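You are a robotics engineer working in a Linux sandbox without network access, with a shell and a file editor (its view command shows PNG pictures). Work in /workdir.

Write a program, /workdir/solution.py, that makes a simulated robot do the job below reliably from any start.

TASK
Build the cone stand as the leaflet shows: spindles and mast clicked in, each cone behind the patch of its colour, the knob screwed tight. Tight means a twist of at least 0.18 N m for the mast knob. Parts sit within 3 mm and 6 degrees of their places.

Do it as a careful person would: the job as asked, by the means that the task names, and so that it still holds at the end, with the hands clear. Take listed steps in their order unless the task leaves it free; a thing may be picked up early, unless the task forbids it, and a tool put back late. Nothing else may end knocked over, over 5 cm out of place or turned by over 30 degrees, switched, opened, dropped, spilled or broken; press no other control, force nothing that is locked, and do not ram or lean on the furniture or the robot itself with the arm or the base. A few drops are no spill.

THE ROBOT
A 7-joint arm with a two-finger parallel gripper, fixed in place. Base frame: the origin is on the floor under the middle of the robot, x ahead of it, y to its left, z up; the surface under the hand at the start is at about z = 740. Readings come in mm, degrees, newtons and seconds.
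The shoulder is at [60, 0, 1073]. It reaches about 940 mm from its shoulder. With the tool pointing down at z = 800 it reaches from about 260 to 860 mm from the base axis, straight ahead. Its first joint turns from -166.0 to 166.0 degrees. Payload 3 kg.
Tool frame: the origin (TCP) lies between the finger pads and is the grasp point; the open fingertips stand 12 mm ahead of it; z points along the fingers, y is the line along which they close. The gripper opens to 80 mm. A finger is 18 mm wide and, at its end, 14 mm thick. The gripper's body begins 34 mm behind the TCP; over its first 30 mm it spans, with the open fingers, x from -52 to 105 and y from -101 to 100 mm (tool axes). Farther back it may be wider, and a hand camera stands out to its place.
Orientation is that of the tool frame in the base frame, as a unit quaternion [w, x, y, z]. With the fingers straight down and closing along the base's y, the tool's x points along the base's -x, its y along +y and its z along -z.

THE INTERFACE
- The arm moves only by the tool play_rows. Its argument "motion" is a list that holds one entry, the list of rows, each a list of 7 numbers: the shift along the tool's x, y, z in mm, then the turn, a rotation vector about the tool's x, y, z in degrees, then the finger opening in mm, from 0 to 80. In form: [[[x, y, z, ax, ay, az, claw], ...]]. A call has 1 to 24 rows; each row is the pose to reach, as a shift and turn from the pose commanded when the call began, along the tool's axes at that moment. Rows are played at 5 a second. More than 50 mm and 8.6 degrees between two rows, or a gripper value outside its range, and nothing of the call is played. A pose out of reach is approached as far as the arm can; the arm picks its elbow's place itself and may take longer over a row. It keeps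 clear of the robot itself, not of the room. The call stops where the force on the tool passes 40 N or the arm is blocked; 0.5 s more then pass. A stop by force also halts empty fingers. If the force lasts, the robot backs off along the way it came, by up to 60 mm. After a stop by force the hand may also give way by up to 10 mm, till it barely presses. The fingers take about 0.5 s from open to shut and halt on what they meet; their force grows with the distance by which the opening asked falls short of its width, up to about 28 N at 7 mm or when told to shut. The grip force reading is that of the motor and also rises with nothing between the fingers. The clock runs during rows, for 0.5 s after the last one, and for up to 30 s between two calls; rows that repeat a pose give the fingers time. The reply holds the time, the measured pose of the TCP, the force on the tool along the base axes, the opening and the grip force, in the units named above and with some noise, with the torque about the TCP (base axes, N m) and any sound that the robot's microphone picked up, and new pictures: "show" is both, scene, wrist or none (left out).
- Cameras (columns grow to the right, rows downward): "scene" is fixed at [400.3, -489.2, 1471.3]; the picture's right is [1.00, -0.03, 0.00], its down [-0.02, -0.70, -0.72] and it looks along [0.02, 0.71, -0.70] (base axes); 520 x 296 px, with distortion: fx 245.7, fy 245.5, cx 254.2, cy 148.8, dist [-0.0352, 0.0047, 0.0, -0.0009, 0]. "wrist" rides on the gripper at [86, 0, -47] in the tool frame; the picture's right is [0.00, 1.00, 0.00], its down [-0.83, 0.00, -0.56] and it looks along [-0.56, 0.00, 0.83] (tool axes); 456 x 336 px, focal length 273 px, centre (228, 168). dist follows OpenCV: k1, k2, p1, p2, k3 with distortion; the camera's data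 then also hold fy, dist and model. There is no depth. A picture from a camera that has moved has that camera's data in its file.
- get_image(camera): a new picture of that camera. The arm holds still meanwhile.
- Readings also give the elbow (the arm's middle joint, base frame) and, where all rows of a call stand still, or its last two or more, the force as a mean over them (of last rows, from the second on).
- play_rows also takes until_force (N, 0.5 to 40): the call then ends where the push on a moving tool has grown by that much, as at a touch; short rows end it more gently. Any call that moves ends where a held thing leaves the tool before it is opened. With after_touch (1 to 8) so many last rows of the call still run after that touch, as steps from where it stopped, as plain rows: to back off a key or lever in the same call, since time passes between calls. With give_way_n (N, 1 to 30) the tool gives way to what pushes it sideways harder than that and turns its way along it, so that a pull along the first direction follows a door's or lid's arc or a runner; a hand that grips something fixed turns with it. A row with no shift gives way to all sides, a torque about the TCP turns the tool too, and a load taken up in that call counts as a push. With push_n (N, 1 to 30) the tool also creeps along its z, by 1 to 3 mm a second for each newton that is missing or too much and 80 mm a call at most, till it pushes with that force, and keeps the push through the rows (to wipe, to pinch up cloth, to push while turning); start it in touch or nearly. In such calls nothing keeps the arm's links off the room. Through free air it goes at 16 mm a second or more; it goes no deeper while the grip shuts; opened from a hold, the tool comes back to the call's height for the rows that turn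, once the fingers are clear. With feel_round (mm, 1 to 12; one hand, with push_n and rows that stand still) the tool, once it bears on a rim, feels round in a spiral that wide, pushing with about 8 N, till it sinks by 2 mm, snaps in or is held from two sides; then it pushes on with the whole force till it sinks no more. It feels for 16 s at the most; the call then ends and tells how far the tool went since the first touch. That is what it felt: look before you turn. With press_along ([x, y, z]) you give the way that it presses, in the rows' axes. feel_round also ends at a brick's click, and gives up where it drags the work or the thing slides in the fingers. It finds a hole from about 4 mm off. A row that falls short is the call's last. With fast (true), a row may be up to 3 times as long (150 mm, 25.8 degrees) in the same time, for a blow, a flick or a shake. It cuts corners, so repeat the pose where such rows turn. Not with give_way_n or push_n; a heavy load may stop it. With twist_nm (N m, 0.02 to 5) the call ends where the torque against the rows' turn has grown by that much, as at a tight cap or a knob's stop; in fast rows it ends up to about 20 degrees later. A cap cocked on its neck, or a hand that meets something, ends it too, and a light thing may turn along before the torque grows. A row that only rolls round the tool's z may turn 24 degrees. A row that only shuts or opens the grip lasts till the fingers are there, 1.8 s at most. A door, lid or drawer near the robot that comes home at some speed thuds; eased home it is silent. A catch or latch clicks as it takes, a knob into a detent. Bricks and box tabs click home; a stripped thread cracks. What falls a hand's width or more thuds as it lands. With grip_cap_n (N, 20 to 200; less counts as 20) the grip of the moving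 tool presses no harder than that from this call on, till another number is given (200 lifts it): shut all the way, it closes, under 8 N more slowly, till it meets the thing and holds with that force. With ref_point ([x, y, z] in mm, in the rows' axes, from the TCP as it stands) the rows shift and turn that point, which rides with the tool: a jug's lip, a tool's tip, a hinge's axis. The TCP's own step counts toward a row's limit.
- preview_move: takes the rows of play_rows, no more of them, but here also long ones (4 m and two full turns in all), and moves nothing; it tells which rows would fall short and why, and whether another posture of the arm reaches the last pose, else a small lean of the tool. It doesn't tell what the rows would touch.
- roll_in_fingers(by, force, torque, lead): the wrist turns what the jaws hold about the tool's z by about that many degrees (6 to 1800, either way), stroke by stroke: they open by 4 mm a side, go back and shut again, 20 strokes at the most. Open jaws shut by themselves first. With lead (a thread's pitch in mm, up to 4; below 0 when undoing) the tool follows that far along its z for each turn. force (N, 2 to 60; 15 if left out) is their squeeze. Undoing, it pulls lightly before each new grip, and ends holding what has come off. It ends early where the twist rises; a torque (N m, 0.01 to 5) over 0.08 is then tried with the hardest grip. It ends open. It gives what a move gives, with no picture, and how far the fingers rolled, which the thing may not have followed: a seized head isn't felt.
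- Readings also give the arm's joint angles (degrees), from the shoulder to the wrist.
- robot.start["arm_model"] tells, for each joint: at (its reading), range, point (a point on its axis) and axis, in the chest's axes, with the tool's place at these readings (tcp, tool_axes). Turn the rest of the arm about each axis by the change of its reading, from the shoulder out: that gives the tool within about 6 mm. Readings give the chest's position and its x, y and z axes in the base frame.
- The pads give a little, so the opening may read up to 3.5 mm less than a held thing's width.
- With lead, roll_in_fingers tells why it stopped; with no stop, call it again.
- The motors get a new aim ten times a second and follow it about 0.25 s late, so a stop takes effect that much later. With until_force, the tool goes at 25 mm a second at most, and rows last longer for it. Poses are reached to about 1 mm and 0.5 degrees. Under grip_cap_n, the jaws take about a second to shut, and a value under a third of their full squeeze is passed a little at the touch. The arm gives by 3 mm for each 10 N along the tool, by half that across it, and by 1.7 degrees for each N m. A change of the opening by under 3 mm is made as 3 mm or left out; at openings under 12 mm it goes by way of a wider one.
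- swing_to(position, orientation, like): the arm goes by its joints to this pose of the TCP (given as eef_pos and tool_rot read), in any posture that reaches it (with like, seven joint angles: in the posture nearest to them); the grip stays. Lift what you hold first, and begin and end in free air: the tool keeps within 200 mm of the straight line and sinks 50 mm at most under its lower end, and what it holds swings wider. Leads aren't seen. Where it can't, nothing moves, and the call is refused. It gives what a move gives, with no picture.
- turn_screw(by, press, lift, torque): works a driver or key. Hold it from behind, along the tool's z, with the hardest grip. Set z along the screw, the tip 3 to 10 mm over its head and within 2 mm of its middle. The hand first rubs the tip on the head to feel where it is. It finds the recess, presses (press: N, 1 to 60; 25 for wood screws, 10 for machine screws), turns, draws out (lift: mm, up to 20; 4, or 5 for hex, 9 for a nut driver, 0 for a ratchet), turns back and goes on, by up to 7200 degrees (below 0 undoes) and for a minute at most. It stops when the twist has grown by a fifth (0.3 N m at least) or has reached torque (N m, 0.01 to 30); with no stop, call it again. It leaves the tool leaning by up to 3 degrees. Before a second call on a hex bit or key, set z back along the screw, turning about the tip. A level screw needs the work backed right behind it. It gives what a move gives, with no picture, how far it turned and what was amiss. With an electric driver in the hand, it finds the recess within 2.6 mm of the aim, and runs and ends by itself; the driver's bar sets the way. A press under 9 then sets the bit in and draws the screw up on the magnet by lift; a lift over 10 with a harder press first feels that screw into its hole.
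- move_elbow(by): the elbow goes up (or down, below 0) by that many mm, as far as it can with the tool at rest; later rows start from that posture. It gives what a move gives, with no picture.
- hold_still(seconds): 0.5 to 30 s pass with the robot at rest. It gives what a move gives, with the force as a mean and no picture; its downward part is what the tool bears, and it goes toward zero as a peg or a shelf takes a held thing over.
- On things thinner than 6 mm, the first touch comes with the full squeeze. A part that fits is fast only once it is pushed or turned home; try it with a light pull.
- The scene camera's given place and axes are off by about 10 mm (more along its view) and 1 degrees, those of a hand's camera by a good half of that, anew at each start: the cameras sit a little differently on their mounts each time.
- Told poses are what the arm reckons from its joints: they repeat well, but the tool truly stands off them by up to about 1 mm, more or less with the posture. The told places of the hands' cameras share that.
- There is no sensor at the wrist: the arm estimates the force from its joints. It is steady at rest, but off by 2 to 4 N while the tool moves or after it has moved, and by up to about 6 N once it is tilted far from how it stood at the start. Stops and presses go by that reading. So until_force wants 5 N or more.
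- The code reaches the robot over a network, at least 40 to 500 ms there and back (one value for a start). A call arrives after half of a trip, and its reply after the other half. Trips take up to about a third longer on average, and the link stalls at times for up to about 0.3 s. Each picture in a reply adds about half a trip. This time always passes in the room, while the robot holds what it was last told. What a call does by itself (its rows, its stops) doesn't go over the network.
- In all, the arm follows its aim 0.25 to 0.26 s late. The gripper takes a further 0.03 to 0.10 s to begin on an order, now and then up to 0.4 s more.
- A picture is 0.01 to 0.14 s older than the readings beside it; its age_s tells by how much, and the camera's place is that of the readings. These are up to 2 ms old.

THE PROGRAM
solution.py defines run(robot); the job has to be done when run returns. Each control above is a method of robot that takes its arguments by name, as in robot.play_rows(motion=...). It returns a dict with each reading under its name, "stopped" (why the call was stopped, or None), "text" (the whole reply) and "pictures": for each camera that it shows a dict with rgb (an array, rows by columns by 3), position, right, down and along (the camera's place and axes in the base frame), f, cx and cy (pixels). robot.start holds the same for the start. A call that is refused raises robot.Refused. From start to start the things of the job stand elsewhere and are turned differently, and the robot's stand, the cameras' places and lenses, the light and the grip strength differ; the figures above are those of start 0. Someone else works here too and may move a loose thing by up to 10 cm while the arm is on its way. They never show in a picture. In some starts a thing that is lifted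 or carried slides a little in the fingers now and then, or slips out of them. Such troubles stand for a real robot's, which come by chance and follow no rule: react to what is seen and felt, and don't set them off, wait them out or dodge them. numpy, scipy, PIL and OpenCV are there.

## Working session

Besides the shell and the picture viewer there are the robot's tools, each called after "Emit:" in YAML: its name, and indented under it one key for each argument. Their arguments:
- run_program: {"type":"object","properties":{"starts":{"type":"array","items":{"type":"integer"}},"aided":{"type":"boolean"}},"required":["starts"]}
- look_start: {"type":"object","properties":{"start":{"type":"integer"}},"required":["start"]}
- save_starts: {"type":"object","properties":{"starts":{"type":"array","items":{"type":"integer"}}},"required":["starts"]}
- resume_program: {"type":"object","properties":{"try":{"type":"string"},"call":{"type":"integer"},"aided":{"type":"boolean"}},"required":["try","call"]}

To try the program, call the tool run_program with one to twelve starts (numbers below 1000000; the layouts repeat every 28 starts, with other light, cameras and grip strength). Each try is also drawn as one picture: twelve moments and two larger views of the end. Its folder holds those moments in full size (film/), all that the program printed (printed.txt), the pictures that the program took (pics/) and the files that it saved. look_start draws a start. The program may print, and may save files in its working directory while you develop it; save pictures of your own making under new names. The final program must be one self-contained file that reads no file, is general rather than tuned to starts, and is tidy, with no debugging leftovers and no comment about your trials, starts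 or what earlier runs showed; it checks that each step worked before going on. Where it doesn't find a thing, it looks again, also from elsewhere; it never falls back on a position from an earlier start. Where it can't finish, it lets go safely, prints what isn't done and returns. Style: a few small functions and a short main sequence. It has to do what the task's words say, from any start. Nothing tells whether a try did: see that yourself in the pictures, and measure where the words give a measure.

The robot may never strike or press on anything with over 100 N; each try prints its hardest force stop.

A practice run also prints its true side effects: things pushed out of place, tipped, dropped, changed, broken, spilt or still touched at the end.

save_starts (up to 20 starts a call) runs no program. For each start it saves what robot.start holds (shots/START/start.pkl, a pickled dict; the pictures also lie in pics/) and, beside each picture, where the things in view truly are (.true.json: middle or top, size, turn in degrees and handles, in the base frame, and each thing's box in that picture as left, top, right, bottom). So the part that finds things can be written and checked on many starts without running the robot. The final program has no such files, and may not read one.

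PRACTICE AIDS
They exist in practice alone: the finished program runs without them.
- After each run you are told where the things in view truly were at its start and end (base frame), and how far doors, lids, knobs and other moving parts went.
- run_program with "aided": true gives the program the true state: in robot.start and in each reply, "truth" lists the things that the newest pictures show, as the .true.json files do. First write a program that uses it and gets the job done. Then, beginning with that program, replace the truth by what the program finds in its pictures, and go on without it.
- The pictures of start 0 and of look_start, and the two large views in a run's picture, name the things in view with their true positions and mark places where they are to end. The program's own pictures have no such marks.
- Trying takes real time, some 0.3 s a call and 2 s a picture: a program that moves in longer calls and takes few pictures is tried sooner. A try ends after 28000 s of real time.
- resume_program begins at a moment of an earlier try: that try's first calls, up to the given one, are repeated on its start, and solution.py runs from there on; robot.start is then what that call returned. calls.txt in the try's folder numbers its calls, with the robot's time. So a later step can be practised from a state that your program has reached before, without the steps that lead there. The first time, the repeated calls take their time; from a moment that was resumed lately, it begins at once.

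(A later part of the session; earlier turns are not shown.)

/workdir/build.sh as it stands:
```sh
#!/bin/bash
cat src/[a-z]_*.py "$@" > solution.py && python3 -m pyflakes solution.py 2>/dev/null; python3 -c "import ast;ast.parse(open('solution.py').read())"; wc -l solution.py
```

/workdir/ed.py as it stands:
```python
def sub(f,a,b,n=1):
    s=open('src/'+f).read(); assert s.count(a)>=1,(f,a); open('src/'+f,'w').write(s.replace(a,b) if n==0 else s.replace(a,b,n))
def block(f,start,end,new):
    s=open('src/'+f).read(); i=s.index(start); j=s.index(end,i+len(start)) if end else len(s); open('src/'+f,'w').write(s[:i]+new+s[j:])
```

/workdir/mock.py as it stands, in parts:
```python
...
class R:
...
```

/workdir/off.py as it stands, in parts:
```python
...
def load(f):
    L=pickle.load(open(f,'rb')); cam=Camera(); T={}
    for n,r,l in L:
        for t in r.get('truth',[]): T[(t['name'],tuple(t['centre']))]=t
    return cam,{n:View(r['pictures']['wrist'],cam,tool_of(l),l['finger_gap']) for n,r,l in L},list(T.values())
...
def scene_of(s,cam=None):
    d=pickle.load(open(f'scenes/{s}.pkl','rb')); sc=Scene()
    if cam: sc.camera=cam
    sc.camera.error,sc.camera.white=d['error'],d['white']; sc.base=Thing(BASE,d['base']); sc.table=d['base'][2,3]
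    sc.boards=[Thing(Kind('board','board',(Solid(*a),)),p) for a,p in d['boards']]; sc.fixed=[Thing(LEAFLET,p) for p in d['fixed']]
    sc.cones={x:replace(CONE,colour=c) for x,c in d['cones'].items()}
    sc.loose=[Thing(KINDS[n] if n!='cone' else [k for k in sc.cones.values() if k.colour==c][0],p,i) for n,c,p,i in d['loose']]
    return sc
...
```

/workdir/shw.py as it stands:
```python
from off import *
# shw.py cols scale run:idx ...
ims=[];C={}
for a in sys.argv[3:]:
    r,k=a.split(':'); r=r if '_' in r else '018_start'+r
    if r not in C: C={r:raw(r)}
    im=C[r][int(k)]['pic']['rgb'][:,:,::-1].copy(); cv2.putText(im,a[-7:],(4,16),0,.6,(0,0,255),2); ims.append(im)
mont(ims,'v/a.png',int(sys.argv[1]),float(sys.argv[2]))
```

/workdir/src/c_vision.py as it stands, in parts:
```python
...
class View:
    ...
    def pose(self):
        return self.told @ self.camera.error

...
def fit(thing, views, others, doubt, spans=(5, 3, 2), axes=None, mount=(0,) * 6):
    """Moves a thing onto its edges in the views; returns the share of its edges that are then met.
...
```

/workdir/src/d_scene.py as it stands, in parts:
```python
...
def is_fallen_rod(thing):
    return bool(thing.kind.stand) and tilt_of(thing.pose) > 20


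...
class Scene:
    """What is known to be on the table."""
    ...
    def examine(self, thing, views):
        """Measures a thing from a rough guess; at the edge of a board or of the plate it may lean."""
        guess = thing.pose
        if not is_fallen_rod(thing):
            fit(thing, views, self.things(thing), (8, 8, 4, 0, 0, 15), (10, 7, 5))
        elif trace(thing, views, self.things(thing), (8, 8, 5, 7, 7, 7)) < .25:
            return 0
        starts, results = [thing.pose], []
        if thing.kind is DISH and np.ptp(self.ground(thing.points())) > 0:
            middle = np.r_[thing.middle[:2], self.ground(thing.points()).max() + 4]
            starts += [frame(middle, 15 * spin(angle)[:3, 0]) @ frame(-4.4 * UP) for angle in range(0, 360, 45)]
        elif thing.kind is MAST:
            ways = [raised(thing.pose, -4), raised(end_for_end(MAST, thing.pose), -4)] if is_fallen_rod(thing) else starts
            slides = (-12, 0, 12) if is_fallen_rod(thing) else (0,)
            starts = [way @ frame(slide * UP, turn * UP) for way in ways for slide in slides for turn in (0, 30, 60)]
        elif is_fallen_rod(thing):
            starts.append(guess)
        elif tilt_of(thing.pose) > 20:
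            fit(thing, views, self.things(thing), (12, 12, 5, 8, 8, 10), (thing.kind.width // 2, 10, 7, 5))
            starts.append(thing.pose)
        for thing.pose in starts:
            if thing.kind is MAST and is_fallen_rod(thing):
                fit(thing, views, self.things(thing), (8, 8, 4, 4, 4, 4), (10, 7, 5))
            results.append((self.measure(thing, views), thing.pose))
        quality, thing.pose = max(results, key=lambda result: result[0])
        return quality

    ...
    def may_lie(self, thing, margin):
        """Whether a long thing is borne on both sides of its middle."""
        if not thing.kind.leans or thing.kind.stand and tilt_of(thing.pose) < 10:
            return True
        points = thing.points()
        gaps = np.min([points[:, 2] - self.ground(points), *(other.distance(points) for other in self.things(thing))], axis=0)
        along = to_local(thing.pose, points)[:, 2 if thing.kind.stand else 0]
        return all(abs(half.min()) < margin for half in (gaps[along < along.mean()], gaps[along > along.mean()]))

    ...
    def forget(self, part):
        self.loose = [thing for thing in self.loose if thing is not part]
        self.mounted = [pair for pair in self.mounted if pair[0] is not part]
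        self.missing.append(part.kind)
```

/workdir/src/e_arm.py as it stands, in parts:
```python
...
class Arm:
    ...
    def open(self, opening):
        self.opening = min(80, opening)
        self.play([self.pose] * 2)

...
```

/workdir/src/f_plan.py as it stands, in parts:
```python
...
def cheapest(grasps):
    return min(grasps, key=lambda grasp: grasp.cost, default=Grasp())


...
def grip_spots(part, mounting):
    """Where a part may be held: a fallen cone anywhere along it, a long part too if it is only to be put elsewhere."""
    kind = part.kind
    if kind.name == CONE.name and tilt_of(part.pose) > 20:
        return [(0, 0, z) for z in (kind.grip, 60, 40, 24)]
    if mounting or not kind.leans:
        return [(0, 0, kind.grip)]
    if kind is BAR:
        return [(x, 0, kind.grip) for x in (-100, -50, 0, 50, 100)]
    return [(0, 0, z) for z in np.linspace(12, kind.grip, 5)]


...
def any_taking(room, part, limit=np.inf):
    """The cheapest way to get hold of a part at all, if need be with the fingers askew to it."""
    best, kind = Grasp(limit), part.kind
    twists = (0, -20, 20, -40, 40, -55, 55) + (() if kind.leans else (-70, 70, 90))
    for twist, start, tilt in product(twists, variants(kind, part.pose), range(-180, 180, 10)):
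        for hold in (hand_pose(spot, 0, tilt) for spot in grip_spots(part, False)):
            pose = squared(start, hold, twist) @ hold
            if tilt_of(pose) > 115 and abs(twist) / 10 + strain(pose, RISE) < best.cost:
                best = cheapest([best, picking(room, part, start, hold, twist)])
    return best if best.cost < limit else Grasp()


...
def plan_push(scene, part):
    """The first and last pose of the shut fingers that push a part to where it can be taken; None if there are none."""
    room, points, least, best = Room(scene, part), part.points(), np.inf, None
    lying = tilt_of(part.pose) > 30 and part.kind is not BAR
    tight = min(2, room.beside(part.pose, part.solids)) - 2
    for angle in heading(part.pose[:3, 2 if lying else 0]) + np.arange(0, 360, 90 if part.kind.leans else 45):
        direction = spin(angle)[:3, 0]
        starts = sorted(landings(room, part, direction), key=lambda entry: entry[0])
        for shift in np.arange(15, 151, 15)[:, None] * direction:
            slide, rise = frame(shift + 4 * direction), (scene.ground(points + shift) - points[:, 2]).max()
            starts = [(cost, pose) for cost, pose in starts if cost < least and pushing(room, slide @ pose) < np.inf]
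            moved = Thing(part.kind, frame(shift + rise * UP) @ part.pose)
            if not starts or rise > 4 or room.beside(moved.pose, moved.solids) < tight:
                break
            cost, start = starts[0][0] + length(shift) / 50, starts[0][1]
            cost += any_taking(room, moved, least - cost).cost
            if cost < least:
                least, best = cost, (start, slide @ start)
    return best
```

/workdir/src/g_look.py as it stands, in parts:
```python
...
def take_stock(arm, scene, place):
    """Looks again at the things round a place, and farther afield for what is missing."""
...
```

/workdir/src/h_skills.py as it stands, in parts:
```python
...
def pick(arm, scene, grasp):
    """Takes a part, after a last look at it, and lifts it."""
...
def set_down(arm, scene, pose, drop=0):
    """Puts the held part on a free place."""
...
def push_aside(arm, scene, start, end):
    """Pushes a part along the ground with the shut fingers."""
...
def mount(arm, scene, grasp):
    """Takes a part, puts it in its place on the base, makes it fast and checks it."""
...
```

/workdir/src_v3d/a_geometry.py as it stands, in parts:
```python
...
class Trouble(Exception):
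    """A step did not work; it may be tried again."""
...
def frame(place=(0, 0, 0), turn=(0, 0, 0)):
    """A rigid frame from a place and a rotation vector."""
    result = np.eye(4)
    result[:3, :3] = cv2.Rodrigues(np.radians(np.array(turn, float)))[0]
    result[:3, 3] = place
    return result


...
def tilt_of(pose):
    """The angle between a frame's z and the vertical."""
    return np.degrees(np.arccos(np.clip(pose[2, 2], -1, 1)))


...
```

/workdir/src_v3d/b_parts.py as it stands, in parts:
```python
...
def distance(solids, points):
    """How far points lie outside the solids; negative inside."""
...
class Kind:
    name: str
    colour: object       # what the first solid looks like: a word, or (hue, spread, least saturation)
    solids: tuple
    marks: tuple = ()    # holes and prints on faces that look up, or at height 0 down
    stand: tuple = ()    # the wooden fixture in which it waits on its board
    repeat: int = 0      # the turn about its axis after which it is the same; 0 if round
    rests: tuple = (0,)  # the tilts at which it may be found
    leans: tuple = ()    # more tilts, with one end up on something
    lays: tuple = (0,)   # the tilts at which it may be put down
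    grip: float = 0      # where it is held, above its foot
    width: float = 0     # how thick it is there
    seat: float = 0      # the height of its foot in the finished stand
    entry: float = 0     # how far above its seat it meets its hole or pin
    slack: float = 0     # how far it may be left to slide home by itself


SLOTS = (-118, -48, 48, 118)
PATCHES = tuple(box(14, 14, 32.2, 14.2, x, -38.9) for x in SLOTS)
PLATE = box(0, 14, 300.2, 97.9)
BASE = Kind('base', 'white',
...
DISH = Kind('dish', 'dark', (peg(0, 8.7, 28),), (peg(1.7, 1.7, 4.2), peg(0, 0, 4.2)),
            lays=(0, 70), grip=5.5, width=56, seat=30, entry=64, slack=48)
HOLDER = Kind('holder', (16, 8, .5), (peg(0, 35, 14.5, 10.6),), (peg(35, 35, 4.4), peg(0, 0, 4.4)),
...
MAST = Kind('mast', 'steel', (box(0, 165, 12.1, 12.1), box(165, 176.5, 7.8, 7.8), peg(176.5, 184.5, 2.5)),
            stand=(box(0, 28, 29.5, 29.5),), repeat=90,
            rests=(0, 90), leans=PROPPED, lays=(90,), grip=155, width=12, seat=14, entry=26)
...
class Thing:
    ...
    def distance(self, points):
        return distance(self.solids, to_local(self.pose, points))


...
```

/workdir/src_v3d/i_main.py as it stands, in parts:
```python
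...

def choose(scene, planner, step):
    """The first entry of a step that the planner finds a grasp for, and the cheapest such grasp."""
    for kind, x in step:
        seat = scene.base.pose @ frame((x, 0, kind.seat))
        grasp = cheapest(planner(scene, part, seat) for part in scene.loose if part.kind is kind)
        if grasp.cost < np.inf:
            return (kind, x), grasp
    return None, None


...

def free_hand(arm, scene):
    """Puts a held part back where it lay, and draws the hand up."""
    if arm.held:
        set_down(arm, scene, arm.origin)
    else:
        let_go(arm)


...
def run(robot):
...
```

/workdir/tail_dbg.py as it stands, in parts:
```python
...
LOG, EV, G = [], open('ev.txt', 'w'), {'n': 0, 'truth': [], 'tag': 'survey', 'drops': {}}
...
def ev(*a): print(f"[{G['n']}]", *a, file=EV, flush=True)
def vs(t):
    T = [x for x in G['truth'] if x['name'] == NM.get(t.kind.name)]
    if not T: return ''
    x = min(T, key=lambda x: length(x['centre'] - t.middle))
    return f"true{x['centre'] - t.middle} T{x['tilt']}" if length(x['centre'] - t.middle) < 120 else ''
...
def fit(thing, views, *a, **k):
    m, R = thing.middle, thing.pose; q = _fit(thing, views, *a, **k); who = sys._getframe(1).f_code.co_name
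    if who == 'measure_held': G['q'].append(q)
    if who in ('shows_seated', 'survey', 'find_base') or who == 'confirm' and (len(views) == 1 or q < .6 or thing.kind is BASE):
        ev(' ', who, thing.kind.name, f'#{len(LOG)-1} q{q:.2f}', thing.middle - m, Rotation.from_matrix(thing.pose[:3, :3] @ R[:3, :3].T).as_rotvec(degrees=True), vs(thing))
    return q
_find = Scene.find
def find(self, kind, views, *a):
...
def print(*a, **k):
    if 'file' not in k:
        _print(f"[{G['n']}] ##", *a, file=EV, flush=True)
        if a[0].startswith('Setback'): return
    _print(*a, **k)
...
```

```bash
cd /workdir && python3 - <<'E'
from ed import *
sub('d_scene.py',"""            if thing.kind is MAST and is_fallen_rod(thing):
                fit(""","""            if thing.kind is MAST and not thing.in_stand:
                fit(""")
E
cat t45.py; ls finds | sed 's/_0.*//' | sort | uniq -c; (OMP_NUM_THREADS=1 python3 t45.py mast dish > o1.txt 2>&1 &) ; OMP_NUM_THREADS=1 timeout 560 python3 t45.py cone holder knob guidebar > o2.txt 2>&1; cat o1.txt o2.txt | cut -c1-150
```

```text
from rods import *
# t45.py prefix : re-find after each recorded drop
def load_find(f):
    c=pickle.load(open(f,'rb')); V=views_of(c['frames']); v=V[3]; sc=scene_at(v); T=[proper(t) for t in v.things[1:]]
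    sc.fixed=[t for t in T if t.kind.name!='leaflet' or c['run']>='020']
    return c,V,sc
def kinds_for(c,sc):
    if c['name']!='cone': return [KINDS[c['name']]]
    L=raw(c['run']); return [proper(thing_of(next(d['held'] for d in L[c['k']::-1] if d['held'] and d['held'][0]=='cone'))).kind] if 0 else [k for k in {proper(thing_of(t)).kind for t in L[22]['things'] if t[0]=='cone'} if k not in [t.kind for t in sc.fixed]]
if __name__=='__main__':
  ims=[]
  for f in sorted(sum((glob.glob(f'finds/{a}*') for a in sys.argv[1:]),[])):
    c,V,sc=load_find(f); sc.missing=kinds_for(c,sc); t0=time.time(); cen=np.mean([w.tool[:3,3] for w in V[:4]],0); n=4
    found=sc.find_missing(V[:4],cen,300)
    if sc.missing and len(V)>4: found+=sc.find_missing(V,sc.base.middle,650); n=16
    tr=[x for T in c['later'] for x in T or [] if x['name']==NM[c['name']]]
    def cmp(t):
        x=min(tr,key=lambda x:length(x['centre']-t.middle),default=None)
        return f"{t.middle.round(0)} T{tilt_of(t.pose):.0f} q{sc.measure(t,V[:n]):.2f} "+(f"{(x['centre']-t.middle).round(0)} T{x['tilt']}" if x and length(x['centre']-t.middle)<40 else '?')
    print(f[6:-4],n,[cmp(t) for t in found],f'{time.time()-t0:.0f}s','' if found else sorted({(tuple(x['centre']),x['tilt']) for x in tr if x['tilt']>10}),flush=True)
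    v=max(V[:n],key=lambda v:sum(v.shows(t.points()).mean() for t in found)) if found else V[1]
    im=crop(v,found[0],sc.things(found[0]),200) if found else cv2.resize(v.rgb[:,:,::-1],(200,200)); cv2.putText(im,f[-16:-4],(2,12),0,.45,(0,0,255),1); ims.append(im)
  mont(ims,f'v/f_{sys.argv[1]}.png',8,1)
     17 cone
     10 dish
      9 guidebar
     12 holder
     10 knob
     15 mast
     31 spindle
dish_018_start0_43 4 ['[315. 363. 754.] T0 q0.86 [-0. -0. -2.] T0'] 1s 
dish_018_start3_46 4 ['[562. 375. 745.] T0 q0.86 [-0. -1. -1.] T0'] 0s 
dish_018_start5_51 4 ['[504. 242. 744.] T0 q0.67 ?'] 0s 
dish_019_start7_43 4 ['[321. 540. 753.] T8 q0.83 [-0.  1. -1.] T0'] 1s 
dish_020_start0_43 4 ['[467. 335. 753.] T0 q0.86 [ 1. -0. -1.] T0'] 0s 
dish_020_start12_44 16 [] 8s [((422.0, 254.0, 767.0), 71)]
dish_020_start1_47 4 ['[571. 429. 745.] T0 q0.89 [ 0. -1. -1.] T0'] 0s 
dish_020_start27_223 4 ['[440. 267. 753.] T0 q0.89 [-0. -0. -1.] T0'] 1s 
dish_020_start5_46 4 ['[417. 285. 753.] T0 q0.82 [-0. -0. -1.] T0'] 0s 
dish_020_start9_182 4 ['[470. 475. 753.] T0 q0.84 [ 1.  0. -1.] T0'] 0s 
mast_018_start0_103 4 ['[878. 117. 842.] T0 q0.86 [ 0.  0. -2.] T0'] 0s 
cone_017_start2_76 4 ['[807. -32. 799.] T0 q0.87 [-1. -0. -1.] T0'] 0s 
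cone_018_start0_79 4 ['[727.   3. 800.] T0 q0.77 [ 1. -0. -2.] T0'] 0s 
cone_018_start0_87 4 ['[787.  12. 772.] T95 q0.62 [ 0. -0. -3.] T95'] 1s 
cone_018_start11_123 4 ['[799. 284. 791.] T0 q0.82 [ 0. -1. -1.] T0'] 0s 
cone_018_start15_127 4 ['[798.  86. 767.] T85 q0.60 [ 1. -0.  0.] T87'] 12s 
cone_018_start4_101 4 ['[751. 171. 763.] T95 q0.61 [ 0. -2. -1.] T95'] 6s 
cone_018_start6_124 4 ['[754. 228. 799.] T0 q0.79 [-0.  1. -1.] T0'] 0s 
cone_020_start0_81 4 ['[869.  31. 799.] T0 q0.79 [ 1.  0. -1.] T0'] 0s 
cone_020_start12_257 4 ['[717.  24. 771.] T93 q0.59 [ 1.  1. -2.] T95'] 2s 
cone_020_start13_212 4 ['[653. 102. 763.] T95 q0.63 [-0.  1. -2.] T95'] 1s 
cone_020_start15_204 4 ['[693.  56. 783.] T64 q0.73 [-0.  0. -2.] T63'] 10s 
cone_020_start16_136 4 [] 0s [((603.0, 201.0, 761.0), 95), ((603.0, 201.0, 806.0), 95), ((606.0, 205.0, 761.0), 95), ((695.0, 77.0, 814.0), 95), ((696
cone_020_start1_76 4 ['[733. 200. 799.] T1 q0.84 [ 0. -0. -1.] T1'] 0s 
cone_020_start27_252 16 [] 3s [((-53.0, -1051.0, 21.0), 95), ((738.0, -53.0, 769.0), 95)]
cone_020_start27_288 16 ['[736. -54. 771.] T95 q0.66 [-1.  0. -1.] T95'] 4s 
cone_020_start9_207 4 ['[759.   4. 799.] T0 q0.81 [ 0. -2. -1.] T0'] 0s 
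cone_020_start9_223 4 ['[730. 185. 766.] T85 q0.63 [ 0. -1.  0.] T89'] 2s 
guidebar_017_start9_76 4 ['[792. 116. 755.] T0 q0.94 [ 1. -1. -1.] T0'] 1s 
guidebar_018_start0_117 4 ['[772. 116. 756.] T0 q0.94 [ 1. -0. -2.] T0'] 1s 
guidebar_018_start0_122 4 ['[770. 119. 756.] T0 q0.96 [ 1.  0. -2.] T0'] 1s 
guidebar_018_start11_188 4 ['[807.  11. 755.] T0 q0.95 [ 1. -0. -1.] T0'] 1s 
guidebar_018_start3_103 4 ['[844.  82. 755.] T0 q0.94 [-1. -1. -1.] T0'] 1s 
guidebar_018_start6_146 4 ['[866. 108. 755.] T0 q0.98 [ 0.  1. -1.] T0'] 1s 
guidebar_020_start0_134 4 ['[797.  40. 755.] T0 q0.95 [ 0. -0. -1.] T0'] 1s 
guidebar_020_start16_170 4 ['[837.  37. 755.] T0 q0.97 [-0. -1. -1.] T0'] 1s 
guidebar_020_start9_367 4 ['[829.  -1. 755.] T0 q0.97 [ 1. -1. -1.] T0'] 1s 
holder_017_start2_52 4 ['[485. 467. 766.] T0 q0.90 [-0. -0. -1.] T0'] 0s 
holder_017_start2_65 4 ['[329. 474. 766.] T0 q0.92 [-1. -0. -1.] T0'] 0s 
holder_018_start0_57 4 ['[648. 356. 759.] T0 q0.87 [ 0. -0. -2.] T0'] 0s 
holder_018_start10_90 4 ['[357. 501. 766.] T0 q0.85 [-0.  0. -1.] T0'] 0s 
holder_018_start11_106 4 ['[376. 275. 753.] T96 q0.74 [-0.  0. -1.] T95'] 1s 
holder_018_start13_62 4 ['[629. 416. 753.] T96 q0.84 [-0.  0. -1.] T95'] 1s 
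holder_018_start6_70 4 ['[536. 524. 753.] T96 q0.73 [-1.  0. -1.] T95'] 1s 
holder_020_start0_58 4 ['[391. 321. 766.] T0 q0.88 [-0. -0. -1.] T0'] 0s 
holder_020_start16_87 4 ['[365. 492. 767.] T0 q0.93 [ 1.  1. -2.] T0'] 0s 
holder_020_start27_234 4 ['[512. 307. 766.] T0 q0.93 [ 0.  0. -1.] T0'] 0s 
holder_020_start5_57 4 ['[559. 269. 753.] T96 q0.88 [-1.  0. -1.] T95'] 1s 
holder_020_start6_70 4 ['[374. 683. 766.] T0 q0.91 [-1. -0. -1.] T0'] 0s 
knob_018_start0_130 16 [] 14s [((496.0, -435.0, 10.0), 180)]
knob_018_start11_196 4 ['[725.   5. 759.] T0 q0.91 ?'] 0s 
knob_018_start3_111 4 ['[749.  47. 759.] T0 q0.90 ?'] 0s 
knob_018_start6_154 4 ['[782. 212. 762.] T52 q0.85 ?'] 1s 
knob_020_start0_142 4 ['[712. -21. 759.] T0 q0.88 [ 1. -0. -1.] T0'] 0s 
knob_020_start12_334 4 ['[675. -88. 758.] T0 q0.89 ?'] 0s 
knob_020_start16_178 4 ['[613.  56. 759.] T0 q0.91 [ 1. -0. -1.] T0'] 0s 
knob_020_start27_523 4 ['[ 808. -121.  750.] T0 q0.92 ?'] 0s 
knob_020_start27_544 4 ['[531. 186. 756.] T87 q0.62 ?'] 9s 
knob_020_start9_375 4 ['[693.   0. 759.] T0 q0.88 [ 1. -1. -1.] T0'] 0s 
```

```bash
cd /workdir && python3 - <<'E'
from ed import *
sub('b_parts.py',"""    slack: float = 0     # how far it may be left to slide home by itself
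""","""    slack: float = 0     # how far it may be left to slide home by itself

    @property
    def long(self):
        return bool(self.stand) or self.repeat == 180
""")
sub('b_parts.py',"            lays=(0, 70), grip=5.5,","            leans=(-70, -50, -30, 30, 50, 70), lays=(0, 70), grip=5.5,")
sub('d_scene.py',"if not thing.kind.leans or thing.kind.stand","if not thing.kind.long or thing.kind.stand")
sub('d_scene.py',"if thing.kind is DISH and np.ptp(","if thing.kind is DISH and tilt_of(guess) < 20 and np.ptp(")
sub('f_plan.py',"if mounting or not kind.leans:","if mounting or not kind.long:")
sub('f_plan.py',"(() if kind.leans else","(() if kind.long else")
sub('f_plan.py',"90 if part.kind.leans else 45","90 if part.kind.long else 45")
block('i_main.py','def choose(','def free_hand(','''def choose(scene, planner, step, parts):
    """The first entry of a step that the planner finds a grasp for, and the cheapest such grasp."""
    for kind, x in step:
        seat = scene.base.pose @ frame((x, 0, kind.seat))
        grasp = cheapest(planner(scene, part, seat) for part in parts if part.kind is kind)
        if grasp.cost < np.inf:
            return (kind, x), grasp
    return None, None


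def advance(arm, scene, step):
    """Mounts one part of a step, or else puts one to where it can be taken better; first what lies by the base."""
    parts = [part for part in scene.loose if any(part.kind is kind for kind, _ in step)]
    urgent = [part for part in parts if tilt_of(part.pose) > 20 and scene.base.distance(part.middle) < 80]
    for group, planner in product((urgent, [part for part in parts if part not in urgent]), (plan, plan_detour, plan_rescue)):
        entry, grasp = choose(scene, planner, step, group)
        if grasp and planner is plan:
            mount(arm, scene, grasp)
            return step.remove(entry)
        if grasp:
            pick(arm, scene, grasp)
            set_down(arm, scene, grasp.end, grasp.drop)
            return take_stock(arm, scene, grasp.part.middle)
    dislodge(arm, scene, [part for part in parts if not part.in_stand])


def dislodge(arm, scene, parts):
    """Pushes one of the parts to where it can be taken; if none can be pushed, they are looked for anew."""
    for part in parts:
        push = plan_push(scene, part)
        if push:
            push_aside(arm, scene, *push)
            scene.forget(part)
            return take_stock(arm, scene, arm.pose[:3, 3])
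    for part in parts:
        scene.refuted.append(part)
        scene.forget(part)
    raise Trouble('the next part is not to be had')


''')
E
cat o1.txt | grep mast | cut -c1-150;  OMP_NUM_THREADS=1 timeout 500 python3 t45.py dish | cut -c1-150
```

```text
mast_018_start0_103 4 ['[878. 117. 842.] T0 q0.86 [ 0.  0. -2.] T0'] 0s 
mast_018_start10_113 4 ['[779. 130. 841.] T0 q0.86 ?'] 94s 
dish_018_start0_43 4 ['[315. 363. 754.] T0 q0.86 [-0. -0. -2.] T0'] 1s 
dish_018_start3_46 4 ['[562. 375. 745.] T0 q0.86 [-0. -1. -1.] T0'] 0s 
dish_018_start5_51 4 ['[504. 242. 744.] T0 q0.67 ?'] 0s 
dish_019_start7_43 4 ['[321. 540. 753.] T8 q0.83 [-0.  1. -1.] T0'] 1s 
dish_020_start0_43 4 ['[467. 335. 753.] T0 q0.86 [ 1. -0. -1.] T0'] 0s 
dish_020_start12_44 4 ['[423. 253. 767.] T71 q0.86 [-1.  1.  1.] T71'] 4s 
dish_020_start1_47 4 ['[571. 429. 745.] T0 q0.89 [ 0. -1. -1.] T0'] 0s 
dish_020_start27_223 4 ['[440. 267. 753.] T0 q0.89 [-0. -0. -1.] T0'] 1s 
dish_020_start5_46 4 ['[417. 285. 753.] T0 q0.82 [-0. -0. -1.] T0'] 1s 
dish_020_start9_182 4 ['[470. 475. 753.] T0 q0.84 [ 1.  0. -1.] T0'] 0s 
```

```bash
cd /workdir && sleep 420; cat o1.txt | grep mast | cut -c1-150; ps aux | grep t45 | head -3
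```

```text
mast_018_start0_103 4 ['[878. 117. 842.] T0 q0.86 [ 0.  0. -2.] T0'] 0s 
mast_018_start10_113 4 ['[779. 130. 841.] T0 q0.86 ?'] 94s 
mast_018_start11_140 4 ['[781. 280. 770.] T80 q0.84 ?'] 35s 
mast_018_start11_169 4 ['[469. 492. 755.] T90 q0.84 ?'] 9s 
mast_018_start13_122 4 ['[823. 205. 746.] T90 q0.91 ?'] 8s 
mast_018_start3_78 4 ['[929. 298. 752.] T94 q0.85 ?'] 10s 
mast_018_start4_117 4 ['[886. 228. 850.] T0 q0.76 [  1.  -2. -10.] T0'] 2s 
mast_018_start6_138 4 ['[872. 284. 841.] T0 q0.88 ?'] 0s 
mast_020_start0_92 4 ['[873. 120. 841.] T4 q0.85 [ 1. -0. -1.] T4'] 31s 
mast_020_start12_307 16 ['[601. 131. 847.] T0 q0.89 ?'] 83s 
mast_020_start15_368 4 ['[741. 125. 762.] T90 q0.84 ?'] 7s 
mast_020_start1_93 4 ['[659. 255. 774.] T75 q0.91 [-1. -1. -2.] T75'] 5s 
mast_020_start27_470 4 ['[832. 169. 751.] T94 q0.86 ?'] 4s 
mast_020_start2_205 16 ['[244. 891. 841.] T8 q0.67 ?'] 76s 
mast_020_start6_99 4 ['[781. 383. 750.] T93 q0.79 ?'] 14s 
agent     8471  0.0  0.0   4320  2684 ?        S    17:17   0:00 grep t45
```

```bash
cd /workdir && python3 shw.py 4 1 020_start2:202 020_start2:203 020_start2:204 020_start2:205 020_start27:249 020_start27:250 020_start27:251 020_start27:252; python3 - <<'E'
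import pickle
L=pickle.load(open('runs/020_start2/log.pkl','rb'))
for k in range(200,225):
    t=[x for x in L[k]['truth'] or [] if x['name']=='square mast']
    if t: print(k,t); break
E
```

```text
200 [{'name': 'square mast', 'centre': [892.0, 125.0, 840.0], 'size': [12.0, 12.0, 185.0], 'yaw': -43.0, 'tilt': 0, 'foot_top_z': [748.0, 932.0]}]
```

View /workdir/v/a.png

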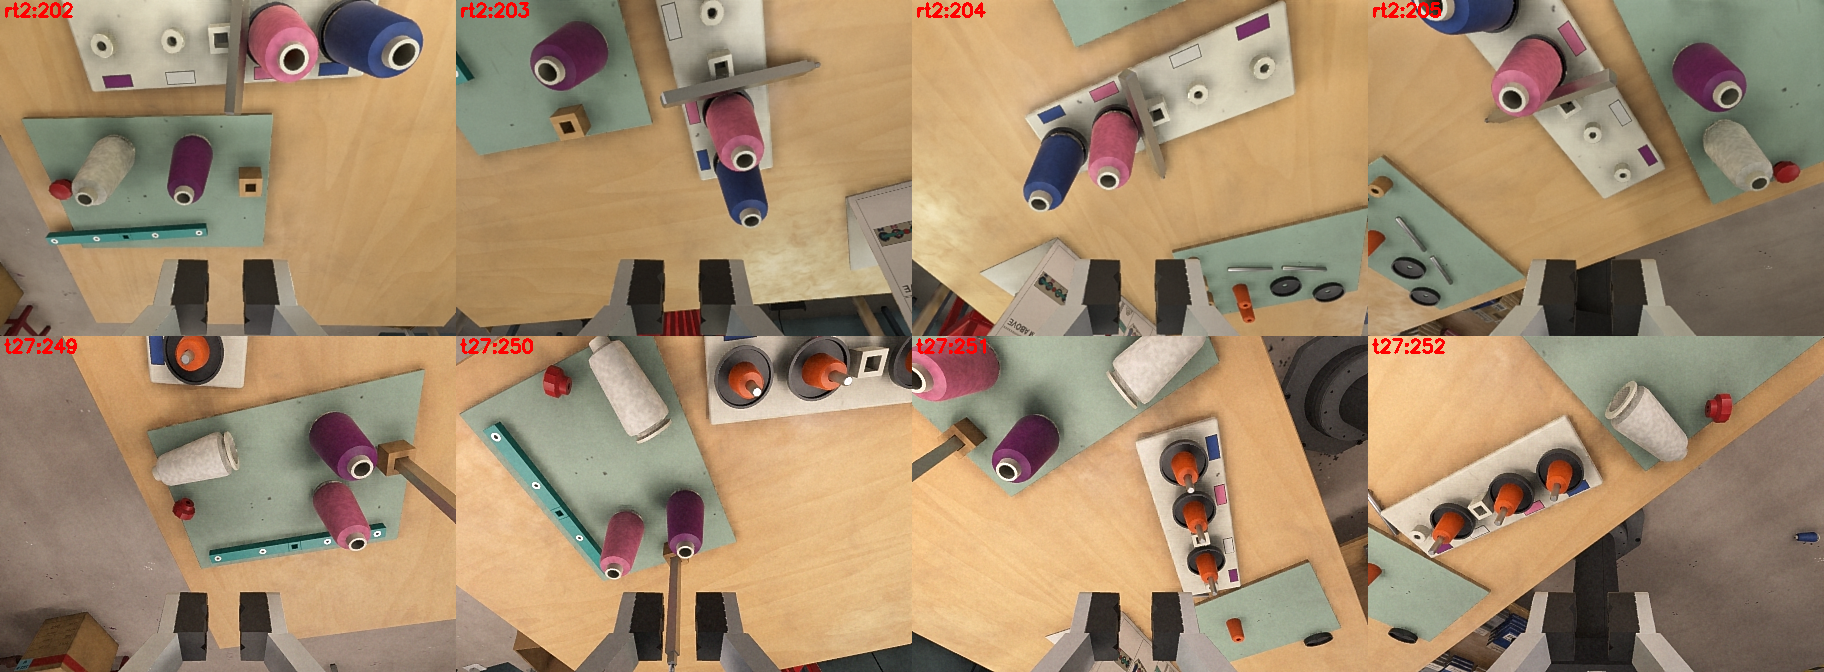

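```bash
cd /workdir && cat t24.py | head -30; cat cfg.py tail_drop.py; head -30 mock.py
```

```text
from off import *
# survey regression: t24.py run...
for run in sys.argv[1:]:
    F=frames(run); L=raw(run); n=sum(d['tag']=='survey' for d in L); k=next(i for i,v in enumerate(F) if len(v.things)>5); ref=F[k]
    V=F[k-20:k-4]
    for v in V: v.camera=ref.camera
    sc=scene_at(ref); sc.fixed=[]; t0=time.time()
    parts=[t for t in ref.things if t.kind.name in KINDS]
    sc.missing=[t.kind if t.kind.name=='cone' else KINDS[t.kind.name] for t in parts]
    sc.missing=[replace(CONE,colour=k.colour) if k.name=='cone' else k for k in sc.missing]
    sc.find_missing(V,sc.base.middle,650)
    d=[min(length(t.middle-p.middle) for p in parts if p.kind.name==t.kind.name) for t in sc.loose]
    print(run,len(parts),'missing',[k.name for k in sc.missing],'max diff',round(max(d),1),round(time.time()-t0),'s')
DROPS = {'spindle': .35, 'dish': .15, 'holder': .2, 'cone': .25, 'mast': .7, 'guide bar': .6, 'knob': .7}
MOST = {'spindle': 2}
RETRIES = 7


# ---- test rig: lets parts fall on purpose
_hover = hover
def hover(arm, scene, grasp, on_base):
    name = arm.held.kind.name
    if DROPS.get(name, 0) > 0 and not getattr(arm.held, 'again', False) and G['rng'].random() < DROPS[name] and G['drops'].get(name, 0) < MOST.get(name, 1):
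        G['drops'][name] = G['drops'].get(name, 0) + 1
        G['share'] = max(0, G['rng'].uniform(-.3, 1))
    try: return _hover(arm, scene, grasp, on_base)
    finally: G.pop('share', None)
_go = Arm.go
def go(self, target):
    if 'share' in G and self.held and length((target - self.pose)[:2, 3]) > 40:
        poses = way(self.pose, target, 26); k = int(G.pop('share') * len(poses))
        while k > 20: self.play(poses[:20]); poses = poses[20:]; k -= 20
        poses = (poses + poses[-1:] * 3)[:k + 2]; part, self.held = self.held, None
        rows = [[*map(float, row(self.pose, p)), 0. if i < k else min(80., part.kind.width + 25.)] for i, p in enumerate(poses)]
        self.take(self.robot.play_rows(motion=[rows])); ev('  FORCED DROP', self.pose[:3, 3])
        self.held = part; self.open(0)
    _go(self, target)
Arm.go = go
_work_off = work_off
def work_off(arm, scene, step):
    step[:] = [e for e in step if e[1] not in G.setdefault('dead', set()) or e[1] == 0]
    if not step: return
    try: _work_off(arm, scene, step)
    except Trouble as t:
        print('GAVE UP', [(k.name, x) for k, x in step]); G['dead'] |= {x for _, x in step}; scene.missing.clear()
        with suppress(Trouble): free_hand(arm, scene)
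        if 0 in G['dead']: raise
from off import *
import off
class R:
    class Refused(Exception): pass
    def __init__(s,sc):
        s.T=hand_pose((450,200,1000),0); s.gap=80; s.sc=sc; s.n=0; s.t=0; s.start=s.rep(); s.hold=None
    def rep(s,**k):
        q=np.roll(Rotation.from_matrix(s.T[:3,:3]).as_quat(),1)
        return dict(dict(eef_pos=s.T[:3,3].round(1),tool_rot=q.round(3),finger_gap=s.gap,stopped=None,wrist_force=[0,0,0],t=s.t,pictures={'wrist':dict(rgb=np.zeros((336,456,3),np.uint8),position=to_world(s.T,(86,0,-48)),right=s.T[:3,1],down=s.T[:3,:3]@[-.827,0,-.562],along=s.T[:3,:3]@[-.562,0,.827],f=273,cx=228,cy=168)},**{'joint angles':[0]*7}),**k)
    def play_rows(s,motion,**k):
        rows=motion[0]; assert 1<=len(rows)<=24; s.n+=1; prev=s.T; T0=s.T
        for r in rows:
            T=T0@frame(r[:3],r[3:6]); d=row(prev,T); assert length(d[:3])<=50 and length(d[3:])<=8.6,d; prev=T
            if stretch(T)>718: print('stretch',stretch(T))
        s.T=T; s.t+=len(rows)*.2+.7; g=rows[-1][6]
        if g==0 and s.gap>0 and s.hold is None:
            near=[p for p in s.sc.loose if p.distance(s.T[None,:3,3])[0]<8]; s.hold=near[0].kind.width if near else 0
        if g>0: s.hold=None
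        s.gap=g if g else s.hold
        return s.rep(heard='snap') if k.get('push_n',0)>=20 else s.rep()
    def roll_in_fingers(s,**k): s.gap=37; s.hold=None; return s.rep(stopped='torque')
for n in sys.argv[1:]:
    sc=scene_of(n); off.fit=lambda *a,**k:.9; off.take_stock=lambda *a:0; off.Scene=lambda:sc
    def survey(arm,scene):
        sweep(arm,scene); look_round(arm,scene,scene.base.middle,1025); return sc.cones
    off.survey=survey; r=R(sc); t0=time.time(); run(r); print(n,r.n,'calls',round(r.t),'s sim',round(time.time()-t0),'s cpu')
```

```bash
cd /workdir && export OMP_NUM_THREADS=1; (timeout 560 python3 t24.py 019_start14 019_start17 019_start18 019_start19 019_start21 019_start22 019_start23 019_start24 019_start25 019_start26 019_start4 019_start7 020_start0 020_start8 020_start27 > o1.txt 2>&1 &); timeout 550 python3 mock.py 0 4 7 14 16 22 2>&1 | cut -c1-200 | tail -20; sleep 5; cat o1.txt
```

```text
The cone stand is built.
0 438 calls 890 s sim 50 s cpu
Traceback (most recent call last):
  File "/workdir/mock.py", line 23, in <module>
    sc=scene_of(n); off.fit=lambda *a,**k:.9; off.take_stock=lambda *a:0; off.Scene=lambda:sc
  File "/workdir/off.py", line 30, in scene_of
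    d=pickle.load(open(f'scenes/{s}.pkl','rb')); sc=Scene()
                  ~~~~^^^^^^^^^^^^^^^^^^^^^^^^
FileNotFoundError: [Errno 2] No such file or directory: 'scenes/4.pkl'
```

```bash
cd /workdir && export OMP_NUM_THREADS=1; ls scenes; timeout 500 python3 mock.py 7 14 22 2>&1 | cut -c1-200 | tail -20; cat o1.txt
```

```text
0.pkl
14.pkl
16.pkl
17.pkl
18.pkl
2.pkl
20.pkl
22.pkl
25.pkl
8.pkl
sv_017_start1.pkl
sv_017_start14.pkl
sv_017_start16.pkl
sv_017_start2.pkl
sv_017_start20.pkl
sv_017_start7.pkl
sv_017_start8.pkl
sv_017_start9.pkl
sv_018_start0.pkl
sv_018_start10.pkl
sv_018_start11.pkl
sv_018_start12.pkl
sv_018_start13.pkl
sv_018_start15.pkl
sv_018_start3.pkl
sv_018_start4.pkl
sv_018_start5.pkl
sv_018_start6.pkl
sv_019_start17.pkl
sv_019_start25.pkl
Traceback (most recent call last):
  File "/workdir/mock.py", line 23, in <module>
    sc=scene_of(n); off.fit=lambda *a,**k:.9; off.take_stock=lambda *a:0; off.Scene=lambda:sc
  File "/workdir/off.py", line 30, in scene_of
    d=pickle.load(open(f'scenes/{s}.pkl','rb')); sc=Scene()
                  ~~~~^^^^^^^^^^^^^^^^^^^^^^^^
FileNotFoundError: [Errno 2] No such file or directory: 'scenes/7.pkl'
```

```bash
cd /workdir && export OMP_NUM_THREADS=1; timeout 560 python3 mock.py 14 22 16 2>&1 | cut -c1-200 | tail -20; cat o1.txt
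```

```text
019_start14 19 missing [] max diff 0.0 15 s
019_start17 19 missing [] max diff 0.0 16 s
019_start18 19 missing [] max diff 0.0 15 s
019_start19 19 missing [] max diff 0.0 11 s
019_start21 19 missing [] max diff 0.0 11 s
019_start22 19 missing [] max diff 0.0 13 s
019_start23 19 missing [] max diff 0.0 13 s
019_start24 19 missing [] max diff 0.0 12 s
019_start25 19 missing [] max diff 0.0 12 s
019_start26 19 missing [] max diff 0.0 14 s
019_start4 19 missing [] max diff 0.0 14 s
019_start7 19 missing [] max diff 0.0 15 s
020_start0 19 missing [] max diff 0.0 12 s
020_start8 19 missing [] max diff 0.0 11 s
020_start27 19 missing [] max diff 0.0 12 s
```

```bash
cd /workdir && export OMP_NUM_THREADS=1; cat > mock2.py <<'E'
import sys
a=sys.argv[1:]; sys.argv=sys.argv[:1]
exec(open('mock.py').read())
_c=off.choose
def choose(scene,planner,step,parts):
    t=time.time(); e,g=_c(scene,planner,step,parts)
    if parts: print('  ',planner.__name__,step[0][0].name,len(parts),e and e[1],g and round(g.cost,1),g and round(tilt_of(g.start)),round(time.time()-t),'s',flush=True)
    return e,g
off.choose=choose
for n in a:
    sc=scene_of(n); off.fit=lambda *a,**k:.9; off.take_stock=lambda *a:0; off.Scene=lambda:sc
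    off.survey=lambda arm,scene:sc.cones; r=R(sc); t0=time.time(); run(r); print(n,r.n,'calls',round(r.t),'s sim',round(time.time()-t0),'s cpu')
E
(timeout 300 python3 -u mock2.py 16 > o1.txt 2>&1 &) ; timeout 300 python3 -u mock2.py 14 2>&1 | cut -c1-200 | tail -40; cat o1.txt
```

```text
   plan spindle 4 118 4.1 0 1 s
   plan spindle 3 48 0.8 0 0 s
   plan spindle 2 -48 0.0 0 0 s
   plan spindle 1 -118 0.0 0 0 s
   plan dish 4 118 11.6 0 14 s
   plan dish 3 48 5.1 0 8 s
   plan dish 2 -48 4.8 0 5 s
   plan dish 1 -118 5.1 0 3 s
   plan holder 4 118 7.9 0 7 s
   plan holder 3 48 2.4 0 3 s
   plan holder 2 -48 1.5 0 2 s
   plan holder 1 -118 11.2 96 2 s
   plan cone 4 118 4.7 0 1 s
   plan cone 3 48 8.8 0 1 s
   plan cone 2 -48 0.0 0 0 s
   plan cone 1 -118 2.2 0 0 s
   plan mast 1 0 11.1 0 0 s
   plan guide bar 1 None None None 0 s
   plan_detour guide bar 1 0 13.8 0 4 s
   plan guide bar 1 0 2.5 0 0 s
   plan knob 1 0 0.2 0 0 s
The cone stand is built.
14 416 calls 845 s sim 59 s cpu
   plan spindle 4 118 0.0 0 0 s
   plan spindle 3 48 0.0 0 0 s
   plan spindle 2 -48 0.0 0 0 s
   plan spindle 1 -118 0.0 0 0 s
   plan dish 4 118 4.7 0 12 s
   plan dish 3 48 4.7 0 9 s
   plan dish 2 -48 4.8 0 5 s
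   plan dish 1 -118 4.9 0 3 s
   plan holder 1 118 15.2 96 2 s
   plan holder 3 48 1.5 0 4 s
   plan holder 2 -48 1.5 0 4 s
   plan holder 1 -118 14.1 96 3 s
   plan cone 4 118 0.0 0 0 s
   plan cone 3 48 0.0 0 0 s
   plan cone 2 -48 0.0 0 0 s
   plan cone 1 -118 0.0 0 0 s
   plan mast 1 0 0.0 0 0 s
   plan guide bar 1 0 3.1 0 0 s
   plan knob 1 0 0.1 0 0 s
The cone stand is built.
16 436 calls 870 s sim 52 s cpu
```

```bash
cd /workdir && export OMP_NUM_THREADS=1; timeout 200 python3 -u mock2.py 22 2>&1 | cut -c1-200 | tail -30; cat > cfg.py <<'E'
DROPS = {'spindle': .4, 'dish': .1, 'holder': .2, 'cone': .3, 'mast': .6, 'guide bar': .1, 'knob': .4}
MOST = {'spindle': 2}
RETRIES = 7
E
python3 - <<'E'
s=open('tail_dbg.py').read()
s=s.replace("_find = Scene.find","""_trace = trace
def trace(rod, views, *a):
    m = rod.middle; q = _trace(rod, views, *a)
    if sys._getframe(2).f_code.co_name == 'confirm': ev('  confirm', rod.kind.name, f'#{len(LOG)-1} q{q:.2f}', rod.middle - m, vs(rod))
    return q
_find = Scene.find""")
s=s.replace("who = sys._getframe(1).f_code.co_name\n","who = sys._getframe(1).f_code.co_name\n    if who == 'adjust': who = sys._getframe(2).f_code.co_name\n")
open('tail_dbg.py','w').write(s)
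E
./build.sh tail_dbg.py tail_drop.py cfg.py
```

```text
   plan spindle 4 118 3.4 0 1 s
   plan spindle 3 48 0.8 0 0 s
   plan spindle 2 -48 1.5 0 0 s
   plan spindle 1 -118 2.2 0 0 s
   plan dish 4 118 10.3 0 12 s
   plan dish 3 48 5.2 0 7 s
   plan dish 2 -48 4.7 0 5 s
   plan dish 1 -118 4.9 0 2 s
   plan holder 4 118 7.0 0 7 s
   plan holder 3 48 2.1 0 2 s
   plan holder 2 -48 1.6 0 1 s
   plan holder 1 -118 1.5 0 0 s
   plan cone 4 118 3.8 0 0 s
   plan cone 3 48 7.9 0 0 s
   plan cone 2 -48 0.0 0 0 s
   plan cone 1 -118 2.7 0 1 s
   plan mast 1 0 11.2 0 0 s
   plan guide bar 1 None None None 0 s
   plan_detour guide bar 1 0 12.0 0 5 s
   plan guide bar 1 0 4.2 0 0 s
   plan knob 1 0 0.2 0 0 s
The cone stand is built.
22 426 calls 881 s sim 53 s cpu
1814 solution.py
```

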